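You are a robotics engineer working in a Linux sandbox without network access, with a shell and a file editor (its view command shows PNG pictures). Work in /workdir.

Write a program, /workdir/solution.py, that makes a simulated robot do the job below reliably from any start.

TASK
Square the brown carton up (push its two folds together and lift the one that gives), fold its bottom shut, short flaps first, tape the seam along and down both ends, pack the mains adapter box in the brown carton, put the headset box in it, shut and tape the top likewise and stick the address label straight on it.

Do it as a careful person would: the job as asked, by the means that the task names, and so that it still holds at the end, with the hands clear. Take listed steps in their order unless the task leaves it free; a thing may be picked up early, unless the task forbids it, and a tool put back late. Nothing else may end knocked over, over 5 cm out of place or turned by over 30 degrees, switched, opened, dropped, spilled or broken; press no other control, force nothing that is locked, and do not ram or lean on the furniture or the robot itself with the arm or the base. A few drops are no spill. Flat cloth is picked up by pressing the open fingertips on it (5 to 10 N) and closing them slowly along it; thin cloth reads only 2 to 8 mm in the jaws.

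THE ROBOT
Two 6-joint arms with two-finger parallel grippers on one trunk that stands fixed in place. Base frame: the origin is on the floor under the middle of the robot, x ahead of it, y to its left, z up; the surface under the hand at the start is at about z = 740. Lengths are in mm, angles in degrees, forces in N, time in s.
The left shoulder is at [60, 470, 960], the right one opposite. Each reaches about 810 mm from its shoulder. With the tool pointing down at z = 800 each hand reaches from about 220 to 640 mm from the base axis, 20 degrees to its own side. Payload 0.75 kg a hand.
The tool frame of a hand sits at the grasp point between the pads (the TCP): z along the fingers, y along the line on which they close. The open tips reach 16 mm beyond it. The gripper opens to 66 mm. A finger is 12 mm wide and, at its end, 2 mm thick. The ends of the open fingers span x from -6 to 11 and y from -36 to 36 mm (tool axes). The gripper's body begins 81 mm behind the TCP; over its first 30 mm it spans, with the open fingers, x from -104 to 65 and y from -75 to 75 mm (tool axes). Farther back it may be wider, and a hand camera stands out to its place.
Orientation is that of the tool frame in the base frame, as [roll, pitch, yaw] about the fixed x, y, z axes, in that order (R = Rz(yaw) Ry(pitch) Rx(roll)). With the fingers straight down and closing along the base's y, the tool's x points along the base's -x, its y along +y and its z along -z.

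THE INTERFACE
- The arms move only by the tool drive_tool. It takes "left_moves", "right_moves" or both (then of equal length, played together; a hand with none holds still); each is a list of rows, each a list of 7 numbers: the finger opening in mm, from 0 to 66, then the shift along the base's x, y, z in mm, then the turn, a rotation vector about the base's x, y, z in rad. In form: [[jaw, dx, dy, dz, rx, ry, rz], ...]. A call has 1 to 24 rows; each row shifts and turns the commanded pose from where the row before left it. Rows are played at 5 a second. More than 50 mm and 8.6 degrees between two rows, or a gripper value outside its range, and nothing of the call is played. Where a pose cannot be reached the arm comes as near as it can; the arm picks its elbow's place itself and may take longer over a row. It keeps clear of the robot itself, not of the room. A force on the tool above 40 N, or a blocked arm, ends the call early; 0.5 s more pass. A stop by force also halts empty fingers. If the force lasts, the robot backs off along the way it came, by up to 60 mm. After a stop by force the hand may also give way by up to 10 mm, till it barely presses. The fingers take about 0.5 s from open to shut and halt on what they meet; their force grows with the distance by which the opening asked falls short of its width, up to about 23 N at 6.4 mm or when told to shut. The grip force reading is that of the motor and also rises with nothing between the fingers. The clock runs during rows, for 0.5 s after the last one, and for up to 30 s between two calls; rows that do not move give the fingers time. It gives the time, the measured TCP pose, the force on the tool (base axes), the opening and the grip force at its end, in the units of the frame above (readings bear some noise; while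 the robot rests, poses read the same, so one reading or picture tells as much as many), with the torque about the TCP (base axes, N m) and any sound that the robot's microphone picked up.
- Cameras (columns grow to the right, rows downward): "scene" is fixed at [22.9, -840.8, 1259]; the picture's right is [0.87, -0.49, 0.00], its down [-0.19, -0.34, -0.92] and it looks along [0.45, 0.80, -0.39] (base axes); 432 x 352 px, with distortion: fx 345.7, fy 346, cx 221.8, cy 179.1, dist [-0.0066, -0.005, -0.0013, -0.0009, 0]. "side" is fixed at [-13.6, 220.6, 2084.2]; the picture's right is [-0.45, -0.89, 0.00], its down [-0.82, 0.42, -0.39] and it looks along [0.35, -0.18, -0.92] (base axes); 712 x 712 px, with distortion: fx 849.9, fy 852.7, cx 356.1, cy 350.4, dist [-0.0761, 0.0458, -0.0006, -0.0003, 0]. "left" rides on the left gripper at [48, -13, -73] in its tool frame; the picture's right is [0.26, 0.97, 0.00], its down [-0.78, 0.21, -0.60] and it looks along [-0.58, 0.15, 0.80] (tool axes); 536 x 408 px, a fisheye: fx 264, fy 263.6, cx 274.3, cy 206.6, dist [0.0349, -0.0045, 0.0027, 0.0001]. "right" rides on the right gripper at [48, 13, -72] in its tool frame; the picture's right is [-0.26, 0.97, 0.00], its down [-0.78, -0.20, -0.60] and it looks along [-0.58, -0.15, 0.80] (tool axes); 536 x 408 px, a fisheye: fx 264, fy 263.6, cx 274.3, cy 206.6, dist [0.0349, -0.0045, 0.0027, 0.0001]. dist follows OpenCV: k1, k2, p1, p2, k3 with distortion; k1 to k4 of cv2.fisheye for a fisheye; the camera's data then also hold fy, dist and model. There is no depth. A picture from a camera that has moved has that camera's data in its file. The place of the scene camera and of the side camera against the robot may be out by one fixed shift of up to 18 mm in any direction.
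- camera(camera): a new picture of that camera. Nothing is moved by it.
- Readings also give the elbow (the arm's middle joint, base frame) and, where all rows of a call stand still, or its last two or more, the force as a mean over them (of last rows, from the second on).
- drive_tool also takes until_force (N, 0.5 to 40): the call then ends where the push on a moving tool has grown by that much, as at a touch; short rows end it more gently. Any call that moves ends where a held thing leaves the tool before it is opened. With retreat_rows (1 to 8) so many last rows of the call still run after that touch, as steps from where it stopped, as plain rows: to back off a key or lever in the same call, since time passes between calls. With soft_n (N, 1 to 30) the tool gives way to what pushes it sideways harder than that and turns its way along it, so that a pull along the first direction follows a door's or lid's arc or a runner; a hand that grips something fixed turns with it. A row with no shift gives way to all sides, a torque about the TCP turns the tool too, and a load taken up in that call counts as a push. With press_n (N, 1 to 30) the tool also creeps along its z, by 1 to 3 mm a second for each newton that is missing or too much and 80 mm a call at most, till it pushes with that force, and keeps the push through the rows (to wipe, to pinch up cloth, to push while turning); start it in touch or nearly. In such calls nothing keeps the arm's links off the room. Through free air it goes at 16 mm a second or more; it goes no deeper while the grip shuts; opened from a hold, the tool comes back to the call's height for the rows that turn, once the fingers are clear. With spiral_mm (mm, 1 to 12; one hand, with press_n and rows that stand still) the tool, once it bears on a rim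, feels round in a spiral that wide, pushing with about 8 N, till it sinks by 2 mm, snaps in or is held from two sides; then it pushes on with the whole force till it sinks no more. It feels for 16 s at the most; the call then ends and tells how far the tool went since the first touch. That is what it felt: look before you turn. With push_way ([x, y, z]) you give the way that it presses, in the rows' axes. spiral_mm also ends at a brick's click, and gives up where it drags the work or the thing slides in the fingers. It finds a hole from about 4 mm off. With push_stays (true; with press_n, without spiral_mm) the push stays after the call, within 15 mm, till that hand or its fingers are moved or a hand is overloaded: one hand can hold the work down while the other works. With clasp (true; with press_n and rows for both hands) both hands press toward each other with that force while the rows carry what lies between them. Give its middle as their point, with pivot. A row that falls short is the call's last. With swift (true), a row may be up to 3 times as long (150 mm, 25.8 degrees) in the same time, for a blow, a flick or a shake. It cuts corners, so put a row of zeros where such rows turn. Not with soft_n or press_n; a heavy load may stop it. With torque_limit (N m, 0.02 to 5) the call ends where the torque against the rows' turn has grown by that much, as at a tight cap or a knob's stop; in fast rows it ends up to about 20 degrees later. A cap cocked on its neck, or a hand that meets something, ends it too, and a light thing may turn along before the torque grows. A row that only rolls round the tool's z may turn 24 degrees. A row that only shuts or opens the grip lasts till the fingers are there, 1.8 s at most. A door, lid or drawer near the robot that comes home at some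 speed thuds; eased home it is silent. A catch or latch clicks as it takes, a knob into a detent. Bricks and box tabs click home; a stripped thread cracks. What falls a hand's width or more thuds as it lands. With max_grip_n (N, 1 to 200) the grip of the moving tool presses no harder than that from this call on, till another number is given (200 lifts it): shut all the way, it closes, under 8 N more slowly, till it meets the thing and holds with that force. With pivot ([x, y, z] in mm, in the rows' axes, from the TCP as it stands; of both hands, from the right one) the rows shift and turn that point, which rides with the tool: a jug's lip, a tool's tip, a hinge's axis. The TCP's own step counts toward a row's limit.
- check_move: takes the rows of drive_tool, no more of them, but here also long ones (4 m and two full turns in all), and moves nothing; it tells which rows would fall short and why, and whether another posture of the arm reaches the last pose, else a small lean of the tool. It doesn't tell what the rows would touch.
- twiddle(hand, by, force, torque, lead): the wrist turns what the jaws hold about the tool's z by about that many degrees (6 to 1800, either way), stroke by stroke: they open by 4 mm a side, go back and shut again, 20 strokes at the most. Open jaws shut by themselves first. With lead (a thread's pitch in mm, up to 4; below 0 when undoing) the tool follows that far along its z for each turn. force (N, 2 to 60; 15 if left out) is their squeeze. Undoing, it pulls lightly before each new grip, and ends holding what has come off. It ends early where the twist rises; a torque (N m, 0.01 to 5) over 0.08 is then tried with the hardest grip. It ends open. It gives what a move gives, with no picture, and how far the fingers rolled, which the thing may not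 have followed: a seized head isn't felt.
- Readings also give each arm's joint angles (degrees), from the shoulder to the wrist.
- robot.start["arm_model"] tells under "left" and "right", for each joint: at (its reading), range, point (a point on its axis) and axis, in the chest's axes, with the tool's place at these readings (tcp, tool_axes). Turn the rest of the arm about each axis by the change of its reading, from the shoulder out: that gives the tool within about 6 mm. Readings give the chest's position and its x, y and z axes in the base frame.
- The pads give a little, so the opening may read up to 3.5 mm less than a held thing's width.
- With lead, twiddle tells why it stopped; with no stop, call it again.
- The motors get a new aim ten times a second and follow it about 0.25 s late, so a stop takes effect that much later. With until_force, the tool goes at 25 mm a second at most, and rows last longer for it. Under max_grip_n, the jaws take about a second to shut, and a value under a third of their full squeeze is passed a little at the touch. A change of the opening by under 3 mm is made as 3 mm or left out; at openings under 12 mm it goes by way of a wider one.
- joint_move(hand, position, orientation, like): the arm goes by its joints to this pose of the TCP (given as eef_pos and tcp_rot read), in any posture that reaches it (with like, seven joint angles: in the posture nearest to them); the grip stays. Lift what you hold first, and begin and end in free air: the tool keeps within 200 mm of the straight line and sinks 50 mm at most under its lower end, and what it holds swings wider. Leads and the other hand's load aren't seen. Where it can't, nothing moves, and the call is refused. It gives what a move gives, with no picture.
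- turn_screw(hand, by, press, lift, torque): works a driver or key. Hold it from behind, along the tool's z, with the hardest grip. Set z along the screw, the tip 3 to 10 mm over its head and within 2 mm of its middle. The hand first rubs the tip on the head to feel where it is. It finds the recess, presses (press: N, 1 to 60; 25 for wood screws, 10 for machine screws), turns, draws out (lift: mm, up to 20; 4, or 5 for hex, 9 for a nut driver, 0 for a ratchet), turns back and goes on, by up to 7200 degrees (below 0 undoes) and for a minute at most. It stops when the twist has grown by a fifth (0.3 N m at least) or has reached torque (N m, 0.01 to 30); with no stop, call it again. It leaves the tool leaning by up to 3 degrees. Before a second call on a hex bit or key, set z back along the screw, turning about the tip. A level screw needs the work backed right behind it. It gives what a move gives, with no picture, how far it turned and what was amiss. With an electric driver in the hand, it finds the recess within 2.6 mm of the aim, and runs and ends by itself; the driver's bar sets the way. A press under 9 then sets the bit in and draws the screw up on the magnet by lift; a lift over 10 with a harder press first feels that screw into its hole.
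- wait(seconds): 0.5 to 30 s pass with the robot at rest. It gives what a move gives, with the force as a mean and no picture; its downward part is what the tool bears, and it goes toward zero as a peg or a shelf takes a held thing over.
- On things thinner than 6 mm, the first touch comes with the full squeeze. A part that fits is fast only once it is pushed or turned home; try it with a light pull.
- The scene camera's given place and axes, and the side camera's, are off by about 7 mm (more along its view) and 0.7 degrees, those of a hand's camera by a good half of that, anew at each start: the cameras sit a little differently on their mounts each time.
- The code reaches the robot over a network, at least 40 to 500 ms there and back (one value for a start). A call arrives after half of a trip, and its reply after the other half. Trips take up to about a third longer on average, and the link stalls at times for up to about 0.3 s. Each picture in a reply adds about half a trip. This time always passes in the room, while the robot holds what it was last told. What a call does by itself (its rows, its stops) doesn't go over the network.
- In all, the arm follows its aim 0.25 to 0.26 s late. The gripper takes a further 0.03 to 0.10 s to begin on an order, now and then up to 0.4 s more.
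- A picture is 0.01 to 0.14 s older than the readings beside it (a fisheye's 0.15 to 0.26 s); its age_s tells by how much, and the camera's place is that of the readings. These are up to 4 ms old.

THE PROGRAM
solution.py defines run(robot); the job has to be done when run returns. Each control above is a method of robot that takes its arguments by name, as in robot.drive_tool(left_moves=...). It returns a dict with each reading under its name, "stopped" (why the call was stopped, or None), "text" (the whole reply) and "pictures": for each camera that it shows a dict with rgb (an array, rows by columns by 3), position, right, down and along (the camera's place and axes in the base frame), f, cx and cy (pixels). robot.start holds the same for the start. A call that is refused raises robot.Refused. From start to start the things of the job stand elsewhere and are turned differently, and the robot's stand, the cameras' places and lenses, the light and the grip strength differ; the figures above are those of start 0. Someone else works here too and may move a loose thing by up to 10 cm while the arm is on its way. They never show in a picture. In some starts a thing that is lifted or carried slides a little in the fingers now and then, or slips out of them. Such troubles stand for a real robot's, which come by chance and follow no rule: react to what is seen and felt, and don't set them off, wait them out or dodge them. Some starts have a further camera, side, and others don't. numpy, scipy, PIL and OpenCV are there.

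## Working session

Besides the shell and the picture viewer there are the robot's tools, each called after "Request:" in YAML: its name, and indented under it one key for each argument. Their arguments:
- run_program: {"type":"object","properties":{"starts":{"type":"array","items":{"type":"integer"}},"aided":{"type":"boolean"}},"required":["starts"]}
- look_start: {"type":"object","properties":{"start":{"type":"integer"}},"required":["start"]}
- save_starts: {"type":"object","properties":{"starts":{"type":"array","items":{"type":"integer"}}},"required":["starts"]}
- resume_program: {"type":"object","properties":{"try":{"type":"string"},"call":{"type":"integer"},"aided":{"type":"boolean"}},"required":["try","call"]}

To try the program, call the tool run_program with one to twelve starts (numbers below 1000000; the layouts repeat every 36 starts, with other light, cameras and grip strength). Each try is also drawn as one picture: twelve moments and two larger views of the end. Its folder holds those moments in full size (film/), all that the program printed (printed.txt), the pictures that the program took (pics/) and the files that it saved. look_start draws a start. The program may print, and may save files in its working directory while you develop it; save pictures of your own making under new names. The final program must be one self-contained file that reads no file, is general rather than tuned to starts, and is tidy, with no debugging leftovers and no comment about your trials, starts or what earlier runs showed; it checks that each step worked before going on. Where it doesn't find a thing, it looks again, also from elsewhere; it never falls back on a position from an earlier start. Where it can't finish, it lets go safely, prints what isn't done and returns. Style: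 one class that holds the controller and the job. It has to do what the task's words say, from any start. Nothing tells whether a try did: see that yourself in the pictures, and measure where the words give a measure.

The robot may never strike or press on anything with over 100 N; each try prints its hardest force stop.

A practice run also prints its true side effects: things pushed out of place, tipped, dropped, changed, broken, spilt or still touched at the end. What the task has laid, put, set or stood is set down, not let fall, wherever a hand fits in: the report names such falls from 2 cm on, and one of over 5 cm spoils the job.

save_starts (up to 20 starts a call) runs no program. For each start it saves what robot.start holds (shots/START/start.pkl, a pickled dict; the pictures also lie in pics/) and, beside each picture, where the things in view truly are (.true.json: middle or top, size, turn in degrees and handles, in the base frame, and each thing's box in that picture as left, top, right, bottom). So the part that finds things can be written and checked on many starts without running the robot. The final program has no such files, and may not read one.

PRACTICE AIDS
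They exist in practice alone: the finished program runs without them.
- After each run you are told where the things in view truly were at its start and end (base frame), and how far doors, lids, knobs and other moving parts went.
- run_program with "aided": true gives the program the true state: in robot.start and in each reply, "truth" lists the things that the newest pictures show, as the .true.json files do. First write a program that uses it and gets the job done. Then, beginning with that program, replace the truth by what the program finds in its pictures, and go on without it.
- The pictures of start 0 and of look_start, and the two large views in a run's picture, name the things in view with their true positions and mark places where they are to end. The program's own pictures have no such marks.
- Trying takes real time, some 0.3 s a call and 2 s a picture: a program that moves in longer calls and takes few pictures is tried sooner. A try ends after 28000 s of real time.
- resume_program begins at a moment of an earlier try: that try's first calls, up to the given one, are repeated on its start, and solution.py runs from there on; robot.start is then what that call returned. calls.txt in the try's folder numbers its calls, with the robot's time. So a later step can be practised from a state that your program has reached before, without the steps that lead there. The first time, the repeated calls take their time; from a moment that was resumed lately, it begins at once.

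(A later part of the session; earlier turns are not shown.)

```bash
cd /workdir; sed -n 1180,1570p src/main.py
```

```text
            point = self.at(side * 15, side * 77, 3) + 50 * (cos(fold) * Z + sin(fold) * outward)
            axes = rot(cross(Z, outward), 0.7 * fold) @ frame(lean(toward, 30), -toward)
            return self.pose(point, axes, jaw, force * (cos(fold) * outward - sin(fold) * Z), TIP + back * Z)

        self.swing(*(pinch(hand, 0, 40, 80) for hand in HANDS))
        self.glance()
        self.both(pinch, [(0, 40), (0, 0), (0, 0), (0, 0)], step=15)
        self.both(pinch, [(15, 0, 0, 4), (30, 0, 0, 6), (42, 0, 0, 6), (30, 0, 0, 3), (16, 0), (16, 30), (16, 30)], step=8)
        self.both(pinch, [(16, 30, 80)])
        self.assume(np.r_[self.carton[:4], -15, 0, -15, 0], UPRIGHT)

    def at_box(self, name, place, z, jaw, more=0):
        """The left hand across a box whose foot is at height z; the adapter is held by its near end."""
        behind, tilt = (25, 15) if name == ADAPTER else (-26, 0)
        ahead = heading(place[2])
        point = vec(*place[:2], z + BOXES[name][1][2] - 2) - behind * ahead
        return self.pose(point, frame(lean(ahead, tilt + more), -ahead), jaw, part=NOUGHT)

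    def pick_motion(self, name, place):
        self.swing(self.at_box(name, place, TABLE + 100, 66))
        self.move([self.at_box(name, place, TABLE + z, jaw) for z, jaw in ((50, 66), (0, 66), (170, 0))])

    def box_grasp(self, name):
        """A box's place, with the one of its two headings by which the hand takes it more easily."""
        places = [np.r_[self.things[name][:2], wrap(self.things[name][2] + turn)] for turn in (0, 180)]
        return self.choose(places, lambda place: self.pick_motion(name, place),
                           lambda place: abs(wrap(place[2] + 40)) / 200, ignore=[name], with_carton=True)

    def is_handy(self, name, **rehearsal):
        """Whether a box can be taken from where it lies beside the carton."""
        return self.rehearse(lambda: self.pick_motion(name, self.box_grasp(name)[0]), ignore=[name], with_carton=True,
                             **rehearsal)[0] < 6

    def take_box(self, name):
        self.close_in(name, "left", lambda: self.at_box(name, self.box_grasp(name)[0], TABLE + 100, 66))
        place = self.box_grasp(name)[0]
        self.move(self.at_box(name, place, TABLE + 30, 66))
        self.move([self.at_box(name, place, TABLE, jaw) for jaw in (66, 0, 0, 0)], step=10)
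        self.expect(45 < self.gap("left") < 58, f"the {name} is not between the fingers")
        self.held["left"] = name
        self.move(self.at_box(name, place, TABLE + 170, 0))

    def park_motion(self, name, place):
        self.swing(self.at_box(name, place, TABLE + 130, 0))
        self.move(self.at_box(name, place, TABLE + 20, 0))
        self.move([self.at_box(name, place, TABLE, jaw) for jaw in (0, 66, 66)], step=8)
        self.held["left"] = None
        self.move(self.at_box(name, place, TABLE + 130, 66))

    def pack_motion(self, name):
        """Lower a held box between the flaps and set it down in its half of the carton."""
        def inside(a, z, jaw, more=0):
            return self.at_box(name, np.r_[self.at(a, 0, 0)[:2], self.carton[2]], TABLE + 7 + z, jaw, more)

        entry, end = (24, 48) if name == ADAPTER else (-48, -56)
        self.swing(inside(entry - 15, 205, 0, 15))
        self.move([inside(entry, 140, 0, 4), inside(entry, 45, 0)], step=15)
        self.move([inside(end, 45, 0), inside(end, 1, 0), inside(end, 1, 66), inside(end, 1, 66)], step=8)
        self.held["left"] = None
        self.move([inside(end, 40, 66), inside(entry, 140, 66, 4), inside(entry - 15, 190, 66, 15)], step=15)

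    # ---------------------------------------------------------------- label

    @staticmethod
    def on_label(point, yaw, pitch, twist, jaw):
        """The left hand's flat pinch on the end of a label that points along yaw."""
        axes = frame(cos(pitch) * heading(yaw) - sin(pitch) * Z, heading(yaw - 90))
        return Packer.pose(point, axes @ rot(Y, twist), jaw)

    def at_feeder(self, twist, back, up, jaw):
        place = self.things[LABEL]
        yaw = wrap(place[2], 180)
        return self.on_label(vec(*place[:2], LABEL_Z + up) - (39 + back) * heading(yaw), yaw, 15, twist, jaw)

    def pull_label(self, twist):
        self.swing(self.at_feeder(twist, 70, 60, 30))
        self.move(self.at_feeder(twist, 45, 4, 24))
        self.move([self.at_feeder(twist, 0, 0, jaw) for jaw in (24, 0, 0, 0, 0)], step=8)
        self.held["left"] = LABEL
        self.move(self.at_feeder(twist, 30, 10, 0), step=6)
        self.move(self.at_feeder(twist, 40, 100, 0), step=10)

    def lay_label(self, twist):
        """Touch the label's free end down, lower the rest onto the carton and press it on."""
        def held(rise, pitch, jaw=0, up=0, back=0):
            point = self.at(57 - 96 * cos(rise) - back, -30, 5 + 96 * sin(rise) + up)
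            return self.on_label(point, self.carton[2], pitch, twist, jaw)

        def finger(a, z, force=0, jaw=0):
            return self.pose(self.at(a, -30, z), frame(lean(-self.along, 25), self.along), jaw, -force * Z)

        self.swing(held(25, 10, 0, 60), finger(150, 120))
        self.move(held(25, 10, 0, 8), step=10)
        self.move([held(25, 10), held(18, 12), held(10, 17), held(3, 23)], step=6)
        self.move(right=finger(10, 40))
        self.move(right=[finger(10, 5), finger(10, 5, 8)], step=8)
        self.move([held(3, 23, 5, 2)] * 3 + [held(3, 23, 5, 2, 35)], step=6)
        self.held["left"] = None
        self.move(held(3, 23, 5, 60, 70))
        self.move(right=[finger(10, 5), finger(10, 22)], step=10)
        for a in (45, 15, -15, -45):
            self.move(right=[finger(a, 22, 0, 50), finger(a, 5, 0, 50), finger(a, 5, 10, 50), finger(a, 5, 0, 50),
                             finger(a, 22, 0, 50)], step=12)
        self.move(right=finger(40, 110))

    # ---------------------------------------------------------------- where to do what

    def settle_on(self, name, options, motion, best, scale, **rehearsal):
        self.plan[name], _, room = self.choose(options, motion, lambda option: norm((option - best) / scale), **rehearsal)
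        return room

    def places(self, ys, *yaws):
        return grid(max(self.edge + 115, 340) + np.arange(0, 130, 15), ys, *yaws)

    def plan_opening(self, **rehearsal):
        """Choose how far to slide and turn the flat carton before opening it, and the left hand's twist."""
        def motion(option):
            if option[:3].any():
                self.drag_motion(option[:3])
            self.push_folds(option[3])
            self.stand_motion(self.fold_grasp())

        shifts = grid(range(-120, 121, 40), range(-160, 281, 40), range(-30, 31, 15), (-25, 0, 25))
        options = [option for option in shifts if self.carton[0] + option[0] > self.edge + 90 or not option[:3].any()]
        return self.settle_on("opening", options, motion, 0, vec(16, 16, 4, 7), **rehearsal)

    def fold_grasp(self):
        return self.choose(grid((30, 42), (20, 5, 35)), self.stand_motion, lambda grasp: norm(grasp - (30, 20)) / 9,
                           ignore=BOXES)[0]

    def plan_standing(self, shift, **rehearsal):
        def motion(place):
            self.assume(np.r_[self.carton[:3] + shift, 26], None)
            self.stand_motion(self.fold_grasp(), place)
            self.square_motion(self.plan["bottom"])

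        return self.settle_on("standing", self.places(range(-180, 31, 30)), motion, self.plan["bottom"][:2] + (15, 30), 40,
                              **rehearsal)

    def make_plan(self):
        """Choose where each part of the job is done. Gives the room that it takes till the boxes are packed."""
        def closing(place):
            self.fold_short_flaps(place)
            self.fold_long_flaps()
            self.grip = self.gun_grip(49, -46, 8)
            self.swing(right=self.roller(200, 20, 85))
            self.tape_motion()
            self.grip = None

        def bottom(place):
            self.assume(np.r_[place[:2], place[2] - 4, 74], SLEEVE)
            closing(place)

        def packing(place):
            self.assume(np.r_[self.plan["bottom"], np.full(5, 90)], SLEEVE)
            self.carry_motion(place)
            self.flip_motion()
            self.splay_motion()
            for name in BOXES:
                self.trial["cost"] += PARKING * (not self.is_handy(name))
                self.pack_motion(name)

        def top(place):
            self.assume(np.r_[self.plan["packing"], 90, -15, 0, -15, 0], UPRIGHT)
            closing(place)
            self.trial["cost"] += self.label_grasp()[1] / 2

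        closings = self.places(range(-220, 31, 25), range(-52, -35, 4))
        packings = self.places(range(-160, 81, 30), range(-106, -57, 8))
        rooms = [self.settle_on("bottom", closings, bottom, vec(370, -95, -48), vec(25, 25, 3), parking=PARKING),
                 self.settle_on("packing", packings, packing, vec(370, -40, -82), vec(30, 40, 8), parking=PARKING / 2),
                 self.plan_opening(parking=PARKING)]
        self.settle_on("top", closings, top, vec(370, -95, -48), vec(25, 25, 3), ignore=BOXES)
        return np.vstack(rooms + [self.plan_standing(self.plan["opening"][:3], parking=PARKING)])

    def parking_place(self, name, room):
        """A bare part of the table, outside the given room, from which a box can be taken again."""
        def is_free(place):
            foot = placed(grid(*[np.linspace(-0.5, 0.5, 4)] * 2, (0.5,)) * BOXES[name][1], place, TABLE)
            cells = np.clip(np.round((foot[:, :2] - (XS[0], YS[0])) / 10).astype(int), 0, np.subtract(self.bare.shape, 1))
            return (self.bare[tuple(cells.T)].all() and low.query(foot)[0].min() > ROOM + 8
                    and all(gap > 15 for other, gap in self.clearances(foot).items() if other != name))

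        low = KDTree(np.minimum(room[room[:, 2] < TABLE + 36 + ROOM], (math.inf, math.inf, TABLE + 18)))
        places = filter(is_free, grid(XS[8:60:2], YS[80::2], range(-135, 91, 22)))
        return self.choose(places, lambda place: self.pick_motion(name, place), lambda place: norm(place - (350, 300, -40)) / 70,
                           ignore=[name], with_carton=True, beside=self.plan["packing"])[0]

    # ---------------------------------------------------------------- the job

    def park(self, name, room):
        place = self.parking_place(name, room)
        if self.held["left"] != name:
            self.take_box(name)
        self.things[name] = place
        self.park_motion(name, place)

    def clear_the_way(self):
        for name, hand in ((ADAPTER, "left"), (HEADSET, "left"), (LABEL, "left"), (GUN, "right")):
            if name not in self.things:
                self.look_for(name, hand)
        room = self.make_plan()
        for name in sorted(BOXES, key=lambda name: name != self.held["left"]):
            if (self.held["left"] == name or self.clearances(room)[name] < ROOM - PARKING
                    or not self.is_handy(name, beside=self.plan["packing"])):
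                self.park(name, room)

    def open_carton(self):
        self.look_at_carton(skew=8, long=0.1, short=0.1)
        for height, force in ((2.5, 13), (1, 17), (4, 20)):
            if self.carton[3] > 14:
                return
            for _ in range(3):
                self.plan_opening()
                if not self.plan["opening"][:3].any():
                    break
                self.drag_motion(self.plan["opening"][:3])
                self.look_at_carton(long=0.1, short=0.1)
            self.push_folds(self.plan["opening"][3], height, force)
            self.look_at_carton(skew=10, long=1, short=1)
        self.expect(self.carton[3] > 14, "the walls have not parted")

    def stand_carton(self):
        if self.top is None:
            self.plan_standing(0)
            self.swing(self.rest_pose("left"))
            self.stand_motion(self.fold_grasp(), self.plan["standing"])
        self.look_at_carton(skew=8)

    def square_carton(self):
        self.square_motion(self.plan["bottom"])
        self.look_at_carton(skew=10)
        self.expect(self.carton[3] > 60, "the carton does not stay open")

    def shut_short_flaps(self, place):
        self.fold_short_flaps(place)
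        self.look_at_carton(skew=5, long=4, short=12)
        self.expect(min(self.carton[5::2]) > 40, "a short flap does not stay in")

    def tape_tint(self, views, points):
        """How much more orange the carton is at each of some points than to both sides of it."""
        tints = []
        for view in views:
            orange = cv2.blur(view["hue"][0] - view["hue"][1], (3, 3))
            card = np.where(self.colour(view, "card") > 0.5, orange, np.nan).astype(np.float32)
            pixels = np.array([self.project(points + b * self.across, self.eye(view)) for b in (0, 45, -45)])
            seen = cv2.remap(card, pixels.astype(np.float32), None, cv2.INTER_NEAREST, borderValue=np.nan)
            tints.append(seen[0] - np.fmin(seen[1], seen[2]))
        return np.fmax.reduce(tints)

    def inspect_tape(self):
        """Look at both ends. Gives the tape's tint along the seam and down the left and right end."""
        self.swing(*(self.viewpoint(hand, self.at(80 * SIDE[hand], 0, -15), self.carton[2] + turn, 50, 330)
                     for hand, turn in zip(HANDS, (0, 150))))
        views = self.snap(*HANDS)
        carton, agree, share = self.fit_carton(views, long=6, short=0.1)
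        self.expect(agree > 80 and share > 0.7, "the taped carton does not look as it should")
        self.assume(carton, self.top)
        seam = self.tape_tint(views, np.array([self.at(a, 0, 5) for a in range(-100, 101, 10)]))
        return [seam] + [self.tape_tint([view], np.array([self.at(side * 113.5, 0, -z) for z in range(5, 86, 5)]))
                         for view, side in zip(views, (-1, 1))]

    def shut_and_tape(self):
        self.fold_long_flaps()
        self.look_at_carton(["right"], long=8, short=0.1)
        self.expect(min(self.carton[4::2]) > 72, "a long flap is not down")
        self.take_gun()
        self.swing(right=self.roller(200, 20, 85))
        self.measure_grip()
        self.tape_motion()
        self.put_gun_back()
        seam, *ends = self.inspect_tape()
        self.expect(min(self.carton[4::2]) > 72 and (seam > 0.2).sum() >= 19, "the tape does not cover the seam")
        self.expect(all((end[:8] > 0.2).sum() >= 7 for end in ends), "the tape does not run down both ends")

    def turn_over(self):
        if self.top == SLEEVE:
            self.carry_motion(self.plan["packing"])
            self.look_at_carton(short=0.1)
            self.flip_motion()
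        self.look_at_carton()

    def open_mouth(self):
        self.splay_motion()
        self.look_at_carton(long=10)

    def is_packed(self, name):
        self.swing(self.viewpoint("left", self.at(0, 0, -60), self.carton[2], 10, 330))
        middles = self.blobs(self.snap("left"), BOXES[name][0], TABLE + 40, 1000, 12000)
        return any((np.abs((middle - self.carton[:2]) @ rot(Z, self.carton[2])[:2, :2]) < (100, 65)).all() for middle in middles)

    def pack(self, name):
        self.swing(right=self.rest_pose("right"))
        if self.held["left"] != name:
            if self.is_packed(name):
                return
            self.take_box(name)
        self.pack_motion(name)
        self.expect(self.is_packed(name), f"the {name} is not in the carton")
        del self.things[name]
        self.look_at_carton(long=5)

    def label_grasp(self):
        """The twist of the pinch with which the label is best pulled and laid, and what that costs."""
        def dislike(twist):
            return abs(twist) / 5 + self.rehearse(lambda: self.pull_label(twist), ignore=[LABEL, *BOXES], with_carton=True)[0]

        return self.choose(range(-40, 41, 10), self.lay_label, dislike, ignore=BOXES)

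    def stick_label(self):
        self.swing(right=self.rest_pose("right"))
        if self.held["left"] != LABEL:
            self.close_in(LABEL, "left", lambda: self.at_feeder(self.label_grasp()[0], 70, 60, 66))
            self.pull_label(self.label_grasp()[0])
            self.snap("left")
        self.lay_label(self.label_grasp()[0])
        views = self.look_at_carton(long=1, short=0.1)
        place = self.find(LABEL, views, np.r_[self.at(0, -30, 0)[:2], self.carton[2]], TABLE + UPRIGHT + 5 - LABEL_Z)
        self.expect(place is not None, "the label is not on the carton")

    def withdraw(self):
        """After trouble: set the carton down, let go of all but a part or the gun, and lift the hands clear."""
        bearers = [hand for hand in HANDS if self.held[hand] == CARTON]
        for _ in range(16):
            if not bearers or any(self.lag(hand)[2] < -8 or self.fingertip(hand)[2] < TABLE + 25 for hand in bearers):
                break
            self.move(**{hand: (self.goal[hand][0] - 12 * Z, *self.goal[hand][1:]) for hand in bearers})
        routes = {}
        for hand in HANDS:
            if self.held[hand] == CARTON or (self.held[hand] != LABEL and self.gap(hand) < 10):
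                self.held[hand] = None
            jaw, back = 0 if self.held[hand] else min(66, self.gap(hand) + 25), -35 * self.tool(hand)[1][:, 2]
            rise = max(0, 1000 - self.fingertip(hand)[2] - back[2]) * Z
            routes[hand] = [self.shifted(hand, shift, jaw) for shift in (NOUGHT, NOUGHT, back, back + rise)]
        self.move(**routes, step=15)
        if self.held["right"] == GUN:
            self.put_gun_back()
        self.grip = None

    def recover(self):
        self.withdraw()
        if self.plan and not self.held["left"]:
            self.look_at_carton(skew=10, long=15, short=15 if max(self.carton[4::2]) < 25 else 0.1)

    def finish(self):
        if self.held["left"] in BOXES:
            self.park(self.held["left"], np.vstack([part for _, part in self.carton_shape(self.carton)]))
        self.swing(*map(self.rest_pose, HANDS))

    def attempt(self, name, step):
        try:
            step()
            return True
        except (RuntimeError, self.robot.Refused) as trouble:
            print(f"Could not {name}: {trouble}.")
            return False

    def steps(self):
        return [("look over the table", self.survey),
                ("make room", self.clear_the_way),
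                ("open the carton", self.open_carton),
                ("stand it up", self.stand_carton),
                ("square it", self.square_carton),
                ("fold the short bottom flaps", lambda: self.shut_short_flaps(self.plan["bottom"])),
                ("shut and tape the bottom", self.shut_and_tape),
                ("turn the carton over", self.turn_over),
                ("spread its top flaps", self.open_mouth),
                (f"pack the {ADAPTER}", lambda: self.pack(ADAPTER)),
                (f"pack the {HEADSET}", lambda: self.pack(HEADSET)),
                ("fold the short top flaps", lambda: self.shut_short_flaps(self.plan["top"])),
                ("shut and tape the top", self.shut_and_tape),
                ("stick the label on", self.stick_label)]

    def run(self):
        """Do the steps in order; a step that fails is tried again after a new look."""
        steps, failures = self.steps(), 0
        while steps and failures < 4:
            if self.attempt(*steps[0]):
                steps, failures = steps[1:], 0
            else:
                failures += 1
                self.attempt("recover", self.recover)
        self.attempt("withdraw the hands", self.finish)
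        print("Not done: " + "; ".join(name for name, _ in steps) + "." if steps else "The job is done.")


def run(robot):
    Packer(robot).run()
```

```bash
cd /workdir; cat tools/lg.sh; for s in 36 48 57 42; do echo "== $s"; grep -v '  L[0-9]' runs/088_start$s/log.txt | cut -c1-190 | grep -E 'FAIL|tape|grip|ck|plan' ; done
```

```text
#!/bin/bash
# lg.sh RUN from_t to_t [exclude regex]
awk -v a=$2 -v b=$3 '$1>=a && $1<=b' /workdir/runs/$1/log.txt | grep -v -E " ck |calib|plan ${4:+|$4}" | sed "s/array//g; s/('attempt'[^)]*), //; s/RuntimeError//; s/\. / /g; s/\.\]/]/g; s/  */ /g; s/\[ /[/g; s/ \]/]/g; s/, ('move'.*)\]/]/; s/bb90 fb90 lb90 rb90/B/; s/mains adapter box/ADP/g; s/headset box/HDS/g; s/tilt 0//" | cut -c1-${W:-210}
== 36
  34 find tape gun [ 515.4 -509.4   -0.4] err [-1.5 -0.2  0.3] (332, 0.95)
  34 ck 0 call 25
  34 plan {'bottom': array([370., -95., -48.]), 'packing': array([355., -70., -82.]), 'opening': array([-40.,   0.,   0.,   0.]), 'top': array([385., -95., -48.]), 'standing': array([460., -
  68 ck 1 call 36
 125 ck 2 call 65
 159 ck 3 call 78
 187 ck 4 call 91
 212 ck 5 call 103
 290 find tape gun [ 515.6 -509.7   -1. ] err [-1.4 -0.4 -0.3] (83, 0.94)
 317 grip [-45.1 -16.5 -12.5] beta 48.0 y [-0.01, -1.0, 0.0] (53, 0.8)
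 377  . tape_motion [389.7 -98.3 -48.7] z866 tilt 90 bb90 fb90 lb90 rb90 lw92 
 412 tape 899999999999999999999 10000000000000000 99999999995100000 bb90 fb90 lb90 rb90 lw92 (200, 0.86)
 412 FAIL shut and tape the bottom RuntimeError('the tape does not run down both ends') [('shut_and_tape', 1453), ('expect', 342)] call 182
 438 FAIL shut and tape the bottom RuntimeError('a move was cut short (stopped in row 7 (left hand): the force on the tool passed its limit at 40 N (the readings are from after the stop); th
 488 find tape gun [ 516.9 -509.6    7.5] err [-1.1 -1.3 -0.8] (83, 0.94)
 516 grip [-42.7 -16.5  -0.2] beta 52.6 y [-0.01, -1.0, 0.0] (71, 0.76)
 564 FAIL shut and tape the bottom RuntimeError('the roller does not meet the carton') [('shut_and_tape', 1449), ('tape_motion', 1130), ('feel', 1111)] call 250
== 48
  28 find tape gun [ 441.7 -646.6   -7. ] err [-0.5  0.9  0.1] (118, 0.64)
  28 ck 0 call 25
  28 opening [-80.  40.   0.  25.] {'mains': 3, 'tape ': 25, 'stand': 8}
  28 plan {'bottom': array([345., -95., -44.]), 'packing': array([345., -70., -82.]), 'opening': array([-80.,  40.,   0.,  25.]), 'top': array([375., -95., -48.]), 'standing': array([360., -
  77 FAIL make room RuntimeError('the headset box is not between the fingers') [('clear_the_way', 1385), ('park', 1373), ('take_box', 1218), ('expect', 342)] call 42
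  88 opening [-80.  40.   0.  25.] {'tape ': 25, 'stand': 8}
  88 plan {'bottom': array([345., -95., -44.]), 'packing': array([345., -70., -90.]), 'opening': array([-80.,  40.,   0.,  25.]), 'top': array([375., -95., -48.]), 'standing': array([360., -
 126 ck 1 call 66
 131 opening [-80.  40.   0.  25.] {'tape ': 25, 'stand': 7}
 146 opening [-40.   0.   0.   0.] {'tape ': 22, 'stand': 8}
 160 opening [0. 0. 0. 0.] {'tape ': 25, 'stand': 10}
 195 ck 2 call 106
 229 ck 3 call 120
 254 ck 4 call 133
 277 ck 5 call 145
 347 find tape gun [ 441.4 -648.9   -7.7] err [-0.7 -1.4 -0.6] (88, 0.95)
 372 grip [-46.7 -16.5  -9.6] beta 50.0 y [-0.02, -1.0, 0.0] (46, 0.77)
 416 FAIL shut and tape the bottom RuntimeError('the roller does not meet the carton') [('shut_and_tape', 1449), ('tape_motion', 1130), ('feel', 1111)] call 207
 488 find tape gun [ 452.1 -649.9   -7.3] err [-2.  -2.2 -0.2] (84, 0.92)
 513 grip [-47.7 -16.5  -9. ] beta 50.2 y [-0.02, -1.0, -0.01] (47, 0.87)
 556 FAIL shut and tape the bottom RuntimeError('the roller does not meet the carton') [('shut_and_tape', 1449), ('tape_motion', 1130), ('feel', 1111)] call 269
== 57
  30 find tape gun [ 517.6 -488.5   -6.7] err [-1.7 -1.1 -0.1] (156, 0.61)
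  30 ck 0 call 25
  30 opening [ 40.  80. -15.  25.] {'mains': -14, 'tape ': 21, 'stand': 11}
  30 plan {'bottom': array([340., -95., -44.]), 'packing': array([340., -70., -82.]), 'opening': array([ 40.,  80., -15.,  25.]), 'top': array([370., -95., -48.]), 'standing': array([400., -
  97 ck 1 call 48
 192 ck 2 call 93
 223 ck 3 call 106
 250 ck 4 call 119
 274 ck 5 call 131
 343 find tape gun [ 518.2 -490.4   -7.1] err [-1.2 -3.1 -0.5] (91, 0.94)
 365 grip [-48.9 -16.5  -9. ] beta 49.0 y [-0.02, -1.0, 0.01] (49, 0.74)
 410 FAIL shut and tape the bottom RuntimeError('the roller does not meet the carton') [('shut_and_tape', 1449), ('tape_motion', 1130), ('feel', 1111)] call 191
 475 find tape gun [ 527.  -495.4  -14.3] err [-1.5 -3.1 -0.7] (84, 0.93)
 497 grip [-48.7 -16.5  -8.1] beta 50.0 y [-0.02, -1.0, 0.01] (48, 0.77)
 554  . tape_motion [351.5 -97.6 -38.6] z866 tilt 90 bb90 fb90 lb90 rb90 lw92 
 577 tape 999999999999999999999 99999999999310000 99999999997300000 bb90 fb90 lb90 rb90 lw92 (191, 0.87)
 577 ck 6 call 264
 631 ck 7 call 290
 649 ck 8 call 301
 656 packed mains adapter box False [-389.   18.  -84.] 177.0 0
 668 FAIL pack the mains adapter box RuntimeError('a move was cut short (stopped in row 5 (left hand): the held thing left the tool; the commanded pose is now the measured one)') [('<lambda>
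 682 packed mains adapter box False [-395.    5.  -84.] 180.0 0
 697 FAIL pack the mains adapter box RuntimeError('a move was cut short (stopped in row 6 (left hand): the held thing left the tool; the commanded pose is now the measured one)') [('<lambda>
== 42
  28 find tape gun [ 374.2 -418.7   11. ] err [ 2.9 -0.7  1.3] (296, 0.95)
  28 ck 0 call 25
  28 opening [-120.   40.  -15.   25.] {'mains': -5, 'heads': -25, 'addre': 9, 'tape ': 12, 'stand': 8}
  28 plan {'bottom': array([340., -95., -44.]), 'packing': array([340., -40., -82.]), 'opening': array([-120.,   40.,  -15.,   25.]), 'top': array([370., -95., -48.]), 'standing': array([370
  95 ck 1 call 47
  99 opening [-120.   40.  -15.   25.] {'addre': 8, 'tape ': 12, 'stand': 8}
 131 opening [-40.   0.   0.  25.] {'addre': 24, 'tape ': 8, 'stand': 8}
 154 opening [ 0.  0.  0. 25.] {'heads': 23, 'addre': 21, 'tape ': 8, 'stand': 9}
 198 opening [0. 0. 0. 0.] {'addre': 21, 'tape ': 8, 'stand': 8}
 236 ck 2 call 103
 268 ck 3 call 117
 293 ck 4 call 130
 316 ck 5 call 142
 386 find tape gun [ 374.8 -418.6    9.9] err [ 3.5 -0.6  0.2] (89, 0.95)
 410 grip [-44.5 -16.5 -11.1] beta 49.1 y [-0.02, -1.0, 0.0] (42, 0.54)
 464  . tape_motion [346.5 -98.9 -39.3] z866 tilt 90 bb90 fb90 lb90 rb90 lw92 
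 496 tape 999999999999999999999 99999999999500000 99999999996100000 bb90 fb90 lb90 rb90 lw92 (187, 0.87)
 496 ck 6 call 220
 546 ck 7 call 246
 562 ck 8 call 257
 568 packed mains adapter box False [-356.   61.  -84.] -46.0 0
 595 packed mains adapter box True [ 47.  -4. -77.] -85.0 0
 599 ck 9 call 279
 605 packed headset box False [-345.  -38.  -86.] -47.0 0
 631 packed headset box True [-56.   2. -79.] -82.0 0
 635 ck 10 call 301
 657 ck 11 call 313
 704 FAIL shut and tape the top RuntimeError('a move was cut short (stopped in row 6 (left hand): the force on the tool passed its limit at 40 N (the readings are from after the stop); the c
 728 FAIL shut and tape the top RuntimeError('a long flap is not between the fingers') [('shut_and_tape', 1443), ('fold_long_flaps', 1014), ('take', 990), ('expect', 342)] call 348
 773 find tape gun [ 381.5 -417.    11.5] err [ 2.1  0.1 -0.2] (82, 0.93)
 782 FAIL shut and tape the top RuntimeError('a move was cut short (stopped in row 7 (right hand): the held thing left the tool; the commanded pose is now the measured one)') [('shut_and_tap
```

```bash
cd /workdir; W=150 tools/lg.sh 088_start36 212 290; echo; W=150 tools/lg.sh 088_start36 317 380
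```

```text
 212 look [370 -97 -47 90 -1 56 1 56] err [2.3 -0 -0.9] z866 lb52 rb54 lw90 fit (249, 0.94)
 215 L997 l tip[-139 71 108] lag[1 1 0] F[8 -2 0] g35.9 
 216 glance take [370 -99 -46 89 -1 55 1 56] err [1.9 -2.1 -0.7] was [2.3 -0 -0.9] (77, 0.72) lb52 rb54 lw90
 221 L997 l tip[-85 73 49] lag[1 2 0] F[-4 0 1] g2.2 
 224 L998 r tip[-21 7 96] lag[-2 -1 0] F[-1 -9 -3] g65.5 
 226 L999 r tip[-30 8 31] lag[0 -1 -1] F[1 1 3] g65.5 
 229 L1000 r tip[-33 7 -22] lag[30 -1 -13] F[-11 4 12] g62.9 
 232 L1001 l tip[-81 42 36] lag[-3 2 1] F[5 1 8] g2.6 
 234 L1002 r tip[50 -17 61] lag[-1 0 0] F[-1 0 -4] g50.0 
 236 L1003 r tip[137 -28 119] lag[0 1 1] F[-4 -9 -2] g50.0 
 239 L1004 l tip[-85 13 4] lag[1 -7 0] F[-2 1 24] g44.4 
 243 L1007 r tip[54 34 110] lag[1 1 0] F[0 -15 -6] g0.0 
 245 L1008 r tip[53 35 45] lag[2 0 0] F[2 16 2] g0.0 
 248 L1009 r tip[54 35 4] lag[1 0 -1] F[1 -2 21] g0.0 
 250 L1012 l tip[-138 12 86] lag[1 1 1] F[7 -4 0] g47.0 
 252 L1014 l tip[-116 -77 107] lag[2 2 1] F[-7 6 -2] g36.3 
 254 glance take [370 -107 -45 91 -1 90 92 90] err [0.8 -1.1 -0.9] was [0.4 6.8 -2.7] (126, 0.72) bb90 lb90 rb90 bt-3 ft5 lw92
 258 L1014 l tip[-62 -78 52] lag[2 2 -3] F[-13 7 2] g2.2 
 263 L1014 l tip[-65 -25 4] lag[5 19 1] F[-1 -3 19] g47.0 
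 265 L1018 l tip[-63 -27 4] lag[13 27 -2] F[-25 3 30] g53.3 
 267 L1020 r tip[49 38 33] lag[1 1 0] F[0 0 -4] g0.0 
 268 L1021 r tip[114 -20 53] lag[-4 -1 0] F[2 11 2] g0.0 
 268 fold_long_flaps [378.7 -105.8 -42.7] z866 tilt 90 B lw92 
 279 look [381 -105 -43 92 86 90 90 90] err [2.7 2.2 -0.5] z866 B lw92 fit (257, 0.96)
 289 L1051 r tip[363 -237 -37] lag[0 1 0] F[0 0 3] g65.9 
 290 find tape gun [515.6 -509.7 -1] err [-1.4 -0.4 -0.3] (83, 0.94)

 317 grip [-45.1 -16.5 -12.5] beta 48.0 y [-0.01, -1.0, 0.0] (53, 0.8)
 320 L1118 r tip[247 24 90] lag[-1 1 -3] F[-1 -1 -1] g21.8 
 322 L1119 r tip[219 25 90] lag[0 1 -2] F[2 -7 -6] g23.7 
 330 L1120 r tip[151 26 200] lag[1 0 -3] F[6 11 1] g21.8 rip, rip
 332 L1121 r tip[149 27 181] lag[-2 -1 1] F[2 1 12] g22.2 
 333 L1122 r tip[157 27 179] lag[-3 -2 1] F[-3 -5 6] g22.6 
 336 L1123 r tip[74 25 186] lag[-5 1 1] F[2 6 10] g22.2 rip, rip
 339 L1124 l tip[-70 29 60] lag[0 1 0] F[8 -4 0] g65.9 
 342 L1125 l tip[-31 55 49] lag[1 -2 1] F[-11 0 -1] g0.0 
 345 L1126 l tip[-30 54 3] lag[0 -1 0] F[0 0 27] g0.0 
 353 L1128 r tip[-176 29 156] lag[-1 -2 5] F[7 -7 2] g23.3 rip, rip, riprip
 359 L1129 r tip[-270 27 107] lag[1 1 -6] F[-7 6 -2] g21.8 
 361 L1130 r tip[-249 29 104] lag[-6 0 -2] F[6 -11 -4] g23.3 
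 362 L1130 r tip[-246 26 102] lag[-2 2 0] F[-24 13 -5] g23.7 
 366 L1131 r tip[-246 25 32] lag[2 3 -2] F[-11 0 0] g24.1 snap
 371 L1132 r tip[-187 26 213] lag[1 0 -5] F[-1 0 -9] g23.3 
 373 L1133 l tip[-31 54 28] lag[1 -1 0] F[0 -1 -4] g0.0 
 375 L1134 l tip[-69 184 84] lag[1 -3 -1] F[4 1 -3] g0.0 
 377 L1135 r tip[-70 25 282] lag[-1 0 -4] F[-2 1 -8] g23.3 
 377 tape_motion [389.7 -98.3 -48.7] z866 tilt 90 B lw92 
```

```bash
cd /workdir; W=130 tools/lg.sh 088_start48 372 417;  echo; W=130 tools/lg.sh 088_start57 365 411; echo;  W=130 tools/lg.sh 088_start57 497 556
```

```text
 372 grip [-46.7 -16.5 -9.6] beta 50.0 y [-0.02, -1.0, 0.0] (46, 0.77)
 374 L1118 r tip[248 21 93] lag[-1 1 -4] F[-9 -8 -6] g21.9 
 376 L1119 r tip[219 21 91] lag[0 1 -2] F[1 -7 -7] g24.3 
 384 L1120 r tip[149 23 201] lag[1 -1 -4] F[6 11 1] g22.2 rip, rip
 385 L1121 r tip[145 23 182] lag[0 -1 1] F[4 7 10] g22.1 rip
 386 L1122 r tip[154 25 179] lag[1 -3 2] F[-4 -5 5] g22.2 
 390 L1123 r tip[71 22 188] lag[-4 0 0] F[3 6 10] g22.2 rip
 392 L1124 l tip[-69 30 61] lag[-1 0 -1] F[9 -7 -1] g65.4 rip
 395 L1125 l tip[-31 55 48] lag[1 -2 2] F[-9 2 -1] g0.0 
 398 L1126 l tip[-30 53 4] lag[0 0 -1] F[-2 1 28] g0.0 
 406 L1128 r tip[-177 28 157] lag[-2 -4 5] F[7 -6 2] g23.2 rip, rip, riprip
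 411 L1129 r tip[-273 26 107] lag[1 -1 -4] F[-1 1 0] g21.8 rip
 413 L1130 r tip[-244 30 108] lag[-14 -5 -4] F[5 -9 -5] g22.9 
 414 L1130 r tip[-237 28 108] lag[-11 -3 -4] F[-17 9 -4] g23.4 
 416 L1130 r tip[-230 27 109] lag[-8 -2 -5] F[-17 10 -4] g24.2 
 416 FAIL shut and tape the bottom ('the roller does not meet the carton') [('shut_and_tape', 1449), ('tape_motion', 1130), ('feel
 416 fail [360.9 -112.9 -37.1] z866 tilt 90 B lw92 

 365 grip [-48.9 -16.5 -9] beta 49.0 y [-0.02, -1.0, 0.01] (49, 0.74)
 367 L1118 r tip[249 22 94] lag[-2 0 -3] F[-7 -7 -5] g22.0 
 369 L1119 r tip[221 22 95] lag[0 0 -3] F[4 -3 -6] g23.8 
 377 L1120 r tip[152 22 205] lag[1 -1 -5] F[5 10 0] g22.0 rip, rip
 379 L1121 r tip[148 22 185] lag[0 -1 1] F[3 5 10] g22.0 
 380 L1122 r tip[157 24 182] lag[2 -3 2] F[-3 -5 4] g22.0 
 383 L1123 r tip[72 21 192] lag[-2 1 0] F[2 7 9] g22.0 rip, rip
 386 L1124 l tip[-71 32 58] lag[1 -2 2] F[8 -5 -1] g65.9 
 388 L1125 l tip[-29 56 51] lag[-1 -3 -1] F[-10 0 0] g0.0 
 391 L1126 l tip[-29 55 6] lag[-1 -2 -3] F[-6 2 28] g0.0 
 400 L1128 r tip[-177 28 163] lag[-3 -4 2] F[7 -5 3] g23.0 rip, rip, riprip, rip
 405 L1129 r tip[-274 25 111] lag[2 0 -5] F[1 0 -2] g22.0 rip
 407 L1130 r tip[-245 30 112] lag[-14 -5 -4] F[3 -7 -4] g23.8 
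 408 L1130 r tip[-239 27 115] lag[-10 -3 -7] F[-16 8 -4] g24.1 
 410 L1130 r tip[-231 26 116] lag[-7 -2 -7] F[-18 9 -3] g24.8 
 410 FAIL shut and tape the bottom ('the roller does not meet the carton') [('shut_and_tape', 1449), ('tape_motion', 1130), ('feel
 410 fail [346.5 -107.2 -38.6] z866 tilt 90 B ft3 lw92 

 497 grip [-48.7 -16.5 -8.1] beta 50.0 y [-0.02, -1.0, 0.01] (48, 0.77)
 499 L1118 r tip[249 21 96] lag[-2 -1 -5] F[-7 -7 -6] g22.0 
 502 L1119 r tip[222 20 94] lag[-2 0 -3] F[3 -5 -6] g23.8 rip
 509 L1120 r tip[153 22 205] lag[1 -1 -6] F[4 10 1] g22.0 rip, rip
 511 L1121 r tip[149 23 185] lag[-1 -3 1] F[4 5 11] g22.0 
 512 L1122 r tip[157 24 182] lag[1 -3 2] F[-3 -4 5] g22.0 
 515 L1123 r tip[73 20 191] lag[-3 1 -1] F[2 5 9] g22.0 rip, rip
 518 L1124 l tip[-70 33 60] lag[0 -3 0] F[8 -6 -2] g65.9 
 521 L1125 l tip[-31 56 49] lag[1 -3 1] F[-10 0 -1] g0.0 
 524 L1126 l tip[-29 55 7] lag[-1 -2 -4] F[-2 0 30] g0.0 
 532 L1128 r tip[-178 26 163] lag[-2 -4 2] F[6 -5 3] g22.7 rip, rip, riprip, rip
 538 L1129 r tip[-273 23 112] lag[1 1 -5] F[-1 0 -2] g22.0 rip
 539 L1130 r tip[-254 25 116] lag[-4 -2 -7] F[0 -6 -4] g23.4 rip
 543 L1131 r tip[-254 21 40] lag[0 3 -4] F[-11 1 0] g23.8 rip
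 548 L1132 r tip[-195 22 227] lag[2 -1 -11] F[-6 7 -1] g22.0 snap
 550 L1133 l tip[-30 57 29] lag[0 -4 -1] F[0 0 -5] g0.0 
 552 L1134 l tip[-60 187 83] lag[0 -3 0] F[1 1 -4] g0.0 
 554 L1135 r tip[-74 22 295] lag[-3 -1 -10] F[-2 2 -8] g22.0 
 554 tape_motion [351.5 -97.6 -38.6] z866 tilt 90 B lw92 
```

```bash
cd /workdir; for s in 59 94 67 42; do t=$(grep -E ' ck (5|11) ' runs/088_start$s/log.txt | tail -1| awk '{print $1}'); echo "== $s"; W=135 tools/lg.sh 088_start$s $t $((t+58)) 'L99[89]|L100[278]' | head -15; done
```

```text
== 59
 249 look [346 -98 -42 89 -1 56 2 57] err [2.9 -0.4 -0.7] z866 lb52 rb56 lw90 fit (240, 0.94)
 252 L997 l tip[-139 70 107] lag[1 2 1] F[8 -4 1] g35.9 
 253 glance take [344 -100 -42 89 -1 56 1 57] err [1.3 -2.2 -1.1] was [2.9 -0.4 -0.7] (67, 0.61) lb52 rb56 lw90
 258 L997 l tip[-85 75 48] lag[1 -1 1] F[-7 2 0] g2.3 
 266 L1000 r tip[-33 8 -25] lag[30 -2 -10] F[-8 3 14] g63.7 
 268 L1001 l tip[-80 43 33] lag[-4 2 4] F[0 3 8] g2.6 
 272 L1003 r tip[139 -27 116] lag[-2 0 4] F[-4 -7 -2] g50.4 
 276 L1004 l tip[-84 11 2] lag[0 -5 2] F[-4 2 23] g44.7 
 284 L1009 r tip[53 35 -8] lag[2 0 11] F[2 7 16] g0.0 
 287 L1012 l tip[-139 13 86] lag[1 0 1] F[6 -4 -1] g47.1 
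 289 L1014 l tip[-114 -80 106] lag[1 4 2] F[-7 8 -2] g36.1 
 291 glance take [313 -141 -43 91 -1 90 91 90] err [4.8 -1.1 1.4] was [36 40.2 1.9] (84, 0.56) bb26 lb88 rb78 bt-17 lw92
 291 FAIL shut and tape the bottom ('the carton has moved') [('shut_and_tape', 1443), ('fold_long_flaps', 1014), ('take', 988), ('glanc
 291 fail [308.3 -140.2 -44.3] z865 tilt 91 bb26 lb88 rb79 bt-17 lw92 
 301 look [303 -148 -44 93 -2 90 26 90] err [3.1 4.8 -1.6] z866 bb23 lb88 rb78 bt-6 lw92 fit (169, 0.76)
== 94
 295 look [366 -97 -46 90 -1 56 1 56] err [3.4 0.5 0.3] z866 lb51 rb54 lw90 fit (235, 0.91)
 298 L997 l tip[-137 73 107] lag[-1 0 1] F[9 -1 2] g36.0 
 299 glance take [364 -96 -46 89 -0 56 1 56] err [1.2 1.4 0.3] was [3.4 0.5 0.3] (60, 0.68) lb51 rb54 lw90
 303 L997 l tip[-83 76 49] lag[-1 -1 0] F[-7 2 0] g2.5 
 311 L1000 r tip[-35 8 -17] lag[32 -2 -18] F[-11 5 16] g62.0 
 314 L1001 l tip[-80 44 34] lag[-4 0 3] F[2 3 7] g2.5 
 318 L1003 r tip[140 -27 118] lag[-3 0 2] F[-3 -7 -3] g49.9 
 321 L1004 l tip[-82 15 2] lag[-2 -9 2] F[-3 1 23] g45.0 
 330 L1009 r tip[52 34 -10] lag[3 1 13] F[1 7 10] g0.0 
 332 L1012 l tip[-137 13 86] lag[0 0 1] F[7 -3 0] g47.1 
 334 L1014 l tip[-115 -76 110] lag[1 0 -1] F[-7 6 -2] g36.3 
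 335 glance take [343 -127 -36 87 -0 90 89 90] err [12.7 11.5 10.2] was [34 41.6 0.3] (55, 0.42) bb28 lb88 rb79 bt-17 ft12 lw92
 335 FAIL shut and tape the bottom ('the carton has moved') [('shut_and_tape', 1443), ('fold_long_flaps', 1014), ('take', 988), ('glanc
 335 fail [329.8 -138.1 -46.6] z864 tilt 91 bb28 lb88 rb79 bt-17 ft12 lw92 
 345 look [320 -150 -45 93 -2 90 26 90] err [1.5 3 -1.8] z866 bb23 lb88 rb78 bt-6 lw92 fit (184, 0.77)
== 67
 197 look [457 -102 -50 89 1 56 1 54] err [0.6 0.5 0.4] z866 lb51 rb52 lw89 fit (228, 0.91)
 199 L997 l tip[-137 73 108] lag[-1 0 0] F[10 0 0] g35.5 
 200 glance take [457 -103 -50 88 -0 54 0 54] err [0.4 -0.6 0.4] was [0.6 0.5 0.4] (76, 0.84) lb51 rb52 lw89
 203 L997 l tip[-83 74 53] lag[-1 0 -4] F[-10 0 0] g2.6 
 210 L1000 r tip[-33 9 -18] lag[31 -3 -17] F[-7 3 16] g62.4 
 212 L1001 l tip[-80 60 49] lag[-4 -16 -12] F[-4 5 17] g13.1 
 216 L1003 r tip[141 -26 120] lag[-4 -1 1] F[-6 -11 -4] g49.6 
 219 L1004 l tip[-85 20 -2] lag[1 -14 6] F[0 3 21] g45.8 
 227 L1009 r tip[51 35 -5] lag[4 0 8] F[-3 -8 15] g0.0 
 229 L1012 l tip[-138 17 83] lag[0 -4 4] F[7 -1 -1] g46.4 
 231 L1014 l tip[-114 -74 113] lag[1 -1 -4] F[-8 4 -1] g36.2 
 232 glance take [327 -196 -7 89 1 90 90 90] err [17.6 -60.7 20.9] was [147.7 32.1 -22.6] (18, 0.13) lb45 rb57 bt-8 lw88
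 232 FAIL shut and tape the bottom ('the carton has moved') [('shut_and_tape', 1443), ('fold_long_flaps', 1014), ('take', 988), ('glanc
 232 fail [309.5 -135.9 -27.7] z906 tilt 79 lb45 rb57 bt-8 lw88 
 250 look [457 -103 -50 88 -0 90 90 90] err [184.2 -76.2 -64.6] z978 bb3 lb36 rb51 bt-8 rt-5 lw89 fit (51, 0.07)
== 42
 657 look [375 -96 -47 88 -12 56 -10 57] err [3.7 -0.6 0.1] z792 B bt-10 ft-10 lt51 rt54 lw92 fit (230, 0.91)
 658 L997 l tip[-124 88 121] lag[2 -4 -2] F[0 0 2] g36.0 
 660 glance take [372 -97 -47 88 -13 55 -10 57] err [0.9 -1.9 0.2] was [3.7 -0.6 0.1] (79, 0.77) B bt-10 ft-10 lt51 rt54 lw92
 663 L997 l tip[-84 84 55] lag[0 -1 -7] F[-10 1 4] g2.6 
 670 L1000 r tip[-37 9 -26] lag[34 -3 -9] F[-12 6 10] g62.9 
 672 L1001 l tip[-78 40 40] lag[-6 4 -3] F[8 0 8] g2.6 
 676 L1003 r tip[139 -26 122] lag[-2 -1 -1] F[-3 -7 0] g49.9 
 680 L1004 l tip[-86 16 4] lag[2 -10 0] F[-3 1 26] g45.5 
 688 L1009 r tip[54 36 4] lag[1 -1 -1] F[0 -6 22] g0.0 
 690 L1012 l tip[-123 13 97] lag[2 1 1] F[9 -3 0] g44.7 
 692 L1014 l tip[-101 -87 117] lag[3 2 1] F[-9 6 -3] g35.7 
 693 glance take [384 -98 -45 87 -11 90 90 90] err [1.7 -2.7 0.6] was [-10.1 -1.8 -1.8] (140, 0.91) B bt-11 ft90 lt90 rt90 lw92
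 696 L1014 l tip[-63 -84 56] lag[3 1 -9] F[-19 8 6] g2.9 
 701 L1014 l tip[-65 -25 4] lag[5 19 1] F[-3 -3 21] g43.5 
 704 L1018 l tip[-60 -24 6] lag[0 0 0] F[-5 3 3] g55.4 
```

```bash
cd /workdir; W=150 tools/lg.sh 088_start57 649 700; echo; W=150 tools/lg.sh 088_start42 770 790; echo; W=150 tools/lg.sh 088_start42 568 596; echo;  W=150 tools/lg.sh 088_start36 412 440; cat runs/088_start57/printed.txt | tail -5; ls runs/088_start57 | grep -v '^v[0-9]' | tr '\n' ' '
```

```text
 649 look [338 -68 -85 87 -11 -1 -8 1] err [3.8 0.8 -0.1] z792 B bt-10 ft-10 lw92 fit (188, 0.88)
 656 packed ADP False [-389 18 -84] 177.0 0
 660 L1214 l tip[-391 -7 17] lag[0 0 -2] F[4 3 -1] g65.9 
 661 find ADP [318.6 322.2 -3.2] err [7.2 1.2 -0.7] (67, 1.0)
 663 L1216 l tip[-397 -9 -54] lag[3 1 -1] F[1 -1 2] g65.9 
 666 L1217 l tip[-396 -8 -84] lag[3 -1 -1] F[1 2 4] g52.2 
 668 L1220 l tip[-396 -7 40] lag[0 0 0] F[1 2 1] g0.0 
 668 FAIL pack the ADP ('a move was cut short (stopped in row 5 (left hand): the held thing left the tool; the commanded pose is now the measured one)
 668 fail [333.7 -68.3 -84.6] z792 tilt 90 B bt-10 ft-10 lw92 
 675 look [338 -68 -85 87 -11 -1 -8 2] err [3.8 0.7 -0.2] z792 B bt-10 ft-10 lw92 fit (191, 0.91)
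 682 packed ADP False [-395 5 -84] 180.0 0
 686 L1214 l tip[-391 -5 18] lag[-2 -4 -3] F[4 3 0] g65.9 
 687 find ADP [304.4 326.5 -0.5] err [7.1 1.5 -0.9] (66, 1.0)
 689 L1214 l tip[-398 -19 18] lag[0 -4 -3] F[2 5 -2] g65.9 
 690 find ADP [304.2 326.4 -0.2] err [6.9 1.4 -0.7] (65, 1.0)
 692 L1216 l tip[-396 -21 -51] lag[-1 -2 -4] F[0 1 4] g65.9 
 694 L1217 l tip[-396 -22 -82] lag[-2 -1 -3] F[-1 2 2] g52.2 
 697 L1220 l tip[-394 -21 70] lag[0 0 0] F[1 1 1] g0.0 
 697 FAIL pack the ADP ('a move was cut short (stopped in row 6 (left hand): the held thing left the tool; the commanded pose is now the measured one)
 697 fail [333.7 -68.3 -84.6] z792 tilt 90 B bt-10 ft-10 lw92 
 697 end cpu 36 MB 196

 772 L1051 r tip[232 -237 46] lag[0 -2 -9] F[1 2 4] g66.1 
 773 find tape gun [381.5 -417 11.5] err [2.1 0.1 -0.2] (82, 0.93)
 775 L1053 r tip[236 -230 -40] lag[0 -3 -13] F[2 0 3] g49.9 
 776 L1054 r tip[235 -229 -82] lag[1 -4 -11] F[1 1 3] g49.9 
 779 L1055 r tip[236 -229 -82] lag[0 -4 -11] F[1 1 4] g22.3 
 782 L1057 r tip[240 -219 -39] lag[0 0 0] F[-1 -1 -1] g0.0 
 782 FAIL shut and tape the top ('a move was cut short (stopped in row 7 (right hand): the held thing left the tool; the commanded pose is now the mea
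 782 fail [369.4 -112 -49.3] z792 tilt 90 B bt86 ft85 lt90 rt90 lw92 
 782 end cpu 88 MB 197

 568 packed ADP False [-356 61 -84] -46.0 0
 572 L1214 l tip[-373 46 17] lag[1 0 -1] F[3 4 -2] g66.1 
 573 find ADP [361 325.3 -46.2] err [-2.2 -2.7 0.1] (59, 0.92)
 575 L1216 l tip[-380 48 -54] lag[2 -1 -1] F[2 1 4] g66.1 
 577 L1217 l tip[-380 49 -85] lag[3 -1 1] F[0 0 3] g52.2 
 579 L1220 l tip[-381 49 84] lag[4 -1 2] F[-2 0 -4] g52.2 
 579 take_box [341.8 -35.9 -83.3] z792 tilt 90 B bt-10 ft-10 lw92 
 583 L1235 l tip[-13 -4 129] lag[0 4 -2] F[-9 -5 -1] g52.2 
 586 L1236 l tip[-6 -2 -36] lag[5 2 3] F[-8 -2 1] g52.2 
 589 L1237 l tip[21 -3 -75] lag[1 3 -1] F[1 2 2] g66.1 
 592 L1239 l tip[-13 2 114] lag[1 -2 -1] F[10 4 1] g66.1 
 595 packed ADP True [47 -4 -77] -85.0 0

 412 tape 899999999999999999999 10000000000000000 99999999995100000 B lw92 (200, 0.86)
 412 FAIL shut and tape the bottom ('the tape does not run down both ends') [('shut_and_tape', 1453), ('expect', 342)] call 182
 412 fail [389.7 -98.3 -48.7] z866 tilt 90 B lw92 
 421 look [392 -99 -49 93 84 90 85 90] err [2.7 -0.8 -0.7] z866 B lw92 fit (257, 0.93)
 427 L1007 r tip[54 33 111] lag[1 2 -1] F[-2 -17 -7] g0.0 
 428 L1008 r tip[55 34 44] lag[0 1 1] F[0 18 2] g0.0 
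 431 L1009 r tip[56 36 4] lag[-1 -1 -1] F[1 3 20] g0.0 
 433 L1016 l tip[-77 -1 107] lag[2 1 3] F[1 0 4] g65.9 
 435 L1017 l tip[-53 -1 27] lag[3 1 3] F[2 0 4] g65.9 
 438 L1018 l tip[-55 -1 5] lag[0 0 0] F[0 -1 1] g55.9 
 438 FAIL shut and tape the bottom ('a move was cut short (stopped in row 7 (left hand): the force on the tool passed its limit at 40 N (the readings 
 438 fail [390.2 -98.3 -48.7] z866 tilt 90 B lw92 
FAIL shut and tape the bottom RuntimeError('the roller does not meet the carton')
FAIL pack the mains adapter box RuntimeError('a move was cut short (stopped in row 5 (left hand): the held thing left the tool; the commanded pose is no
FAIL pack the mains adapter box RuntimeError('a move was cut short (stopped in row 6 (left hand): the held thing left the tool; the commanded pose is no
given up
calls.txt ck_0.pkl ck_1.pkl ck_2.pkl ck_3.pkl ck_4.pkl ck_5.pkl ck_6.pkl ck_7.pkl ck_8.pkl film film.png log.txt pics printed.txt s031_take_box_scene.jpg s043_take_box_scene.jpg s056_drag_motion_scene.jpg s072_push_folds_scene.jpg s088_push_folds_scene.jpg s101_stand_motion_scene.jpg s154_fold_long_flaps_scene.jpg s171_take_gun_scene.jpg s191_fail_scene.jpg s192_fail_side.jpg s213_fold_long_flaps_scene.jpg s230_take_gun_scene.jpg s253_tape_motion_scene.jpg s311_fail_scene.jpg s312_fail_side.jpg s331_fail_scene.jpg s332_fail_side.jpg solution.py start.pkl 
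```

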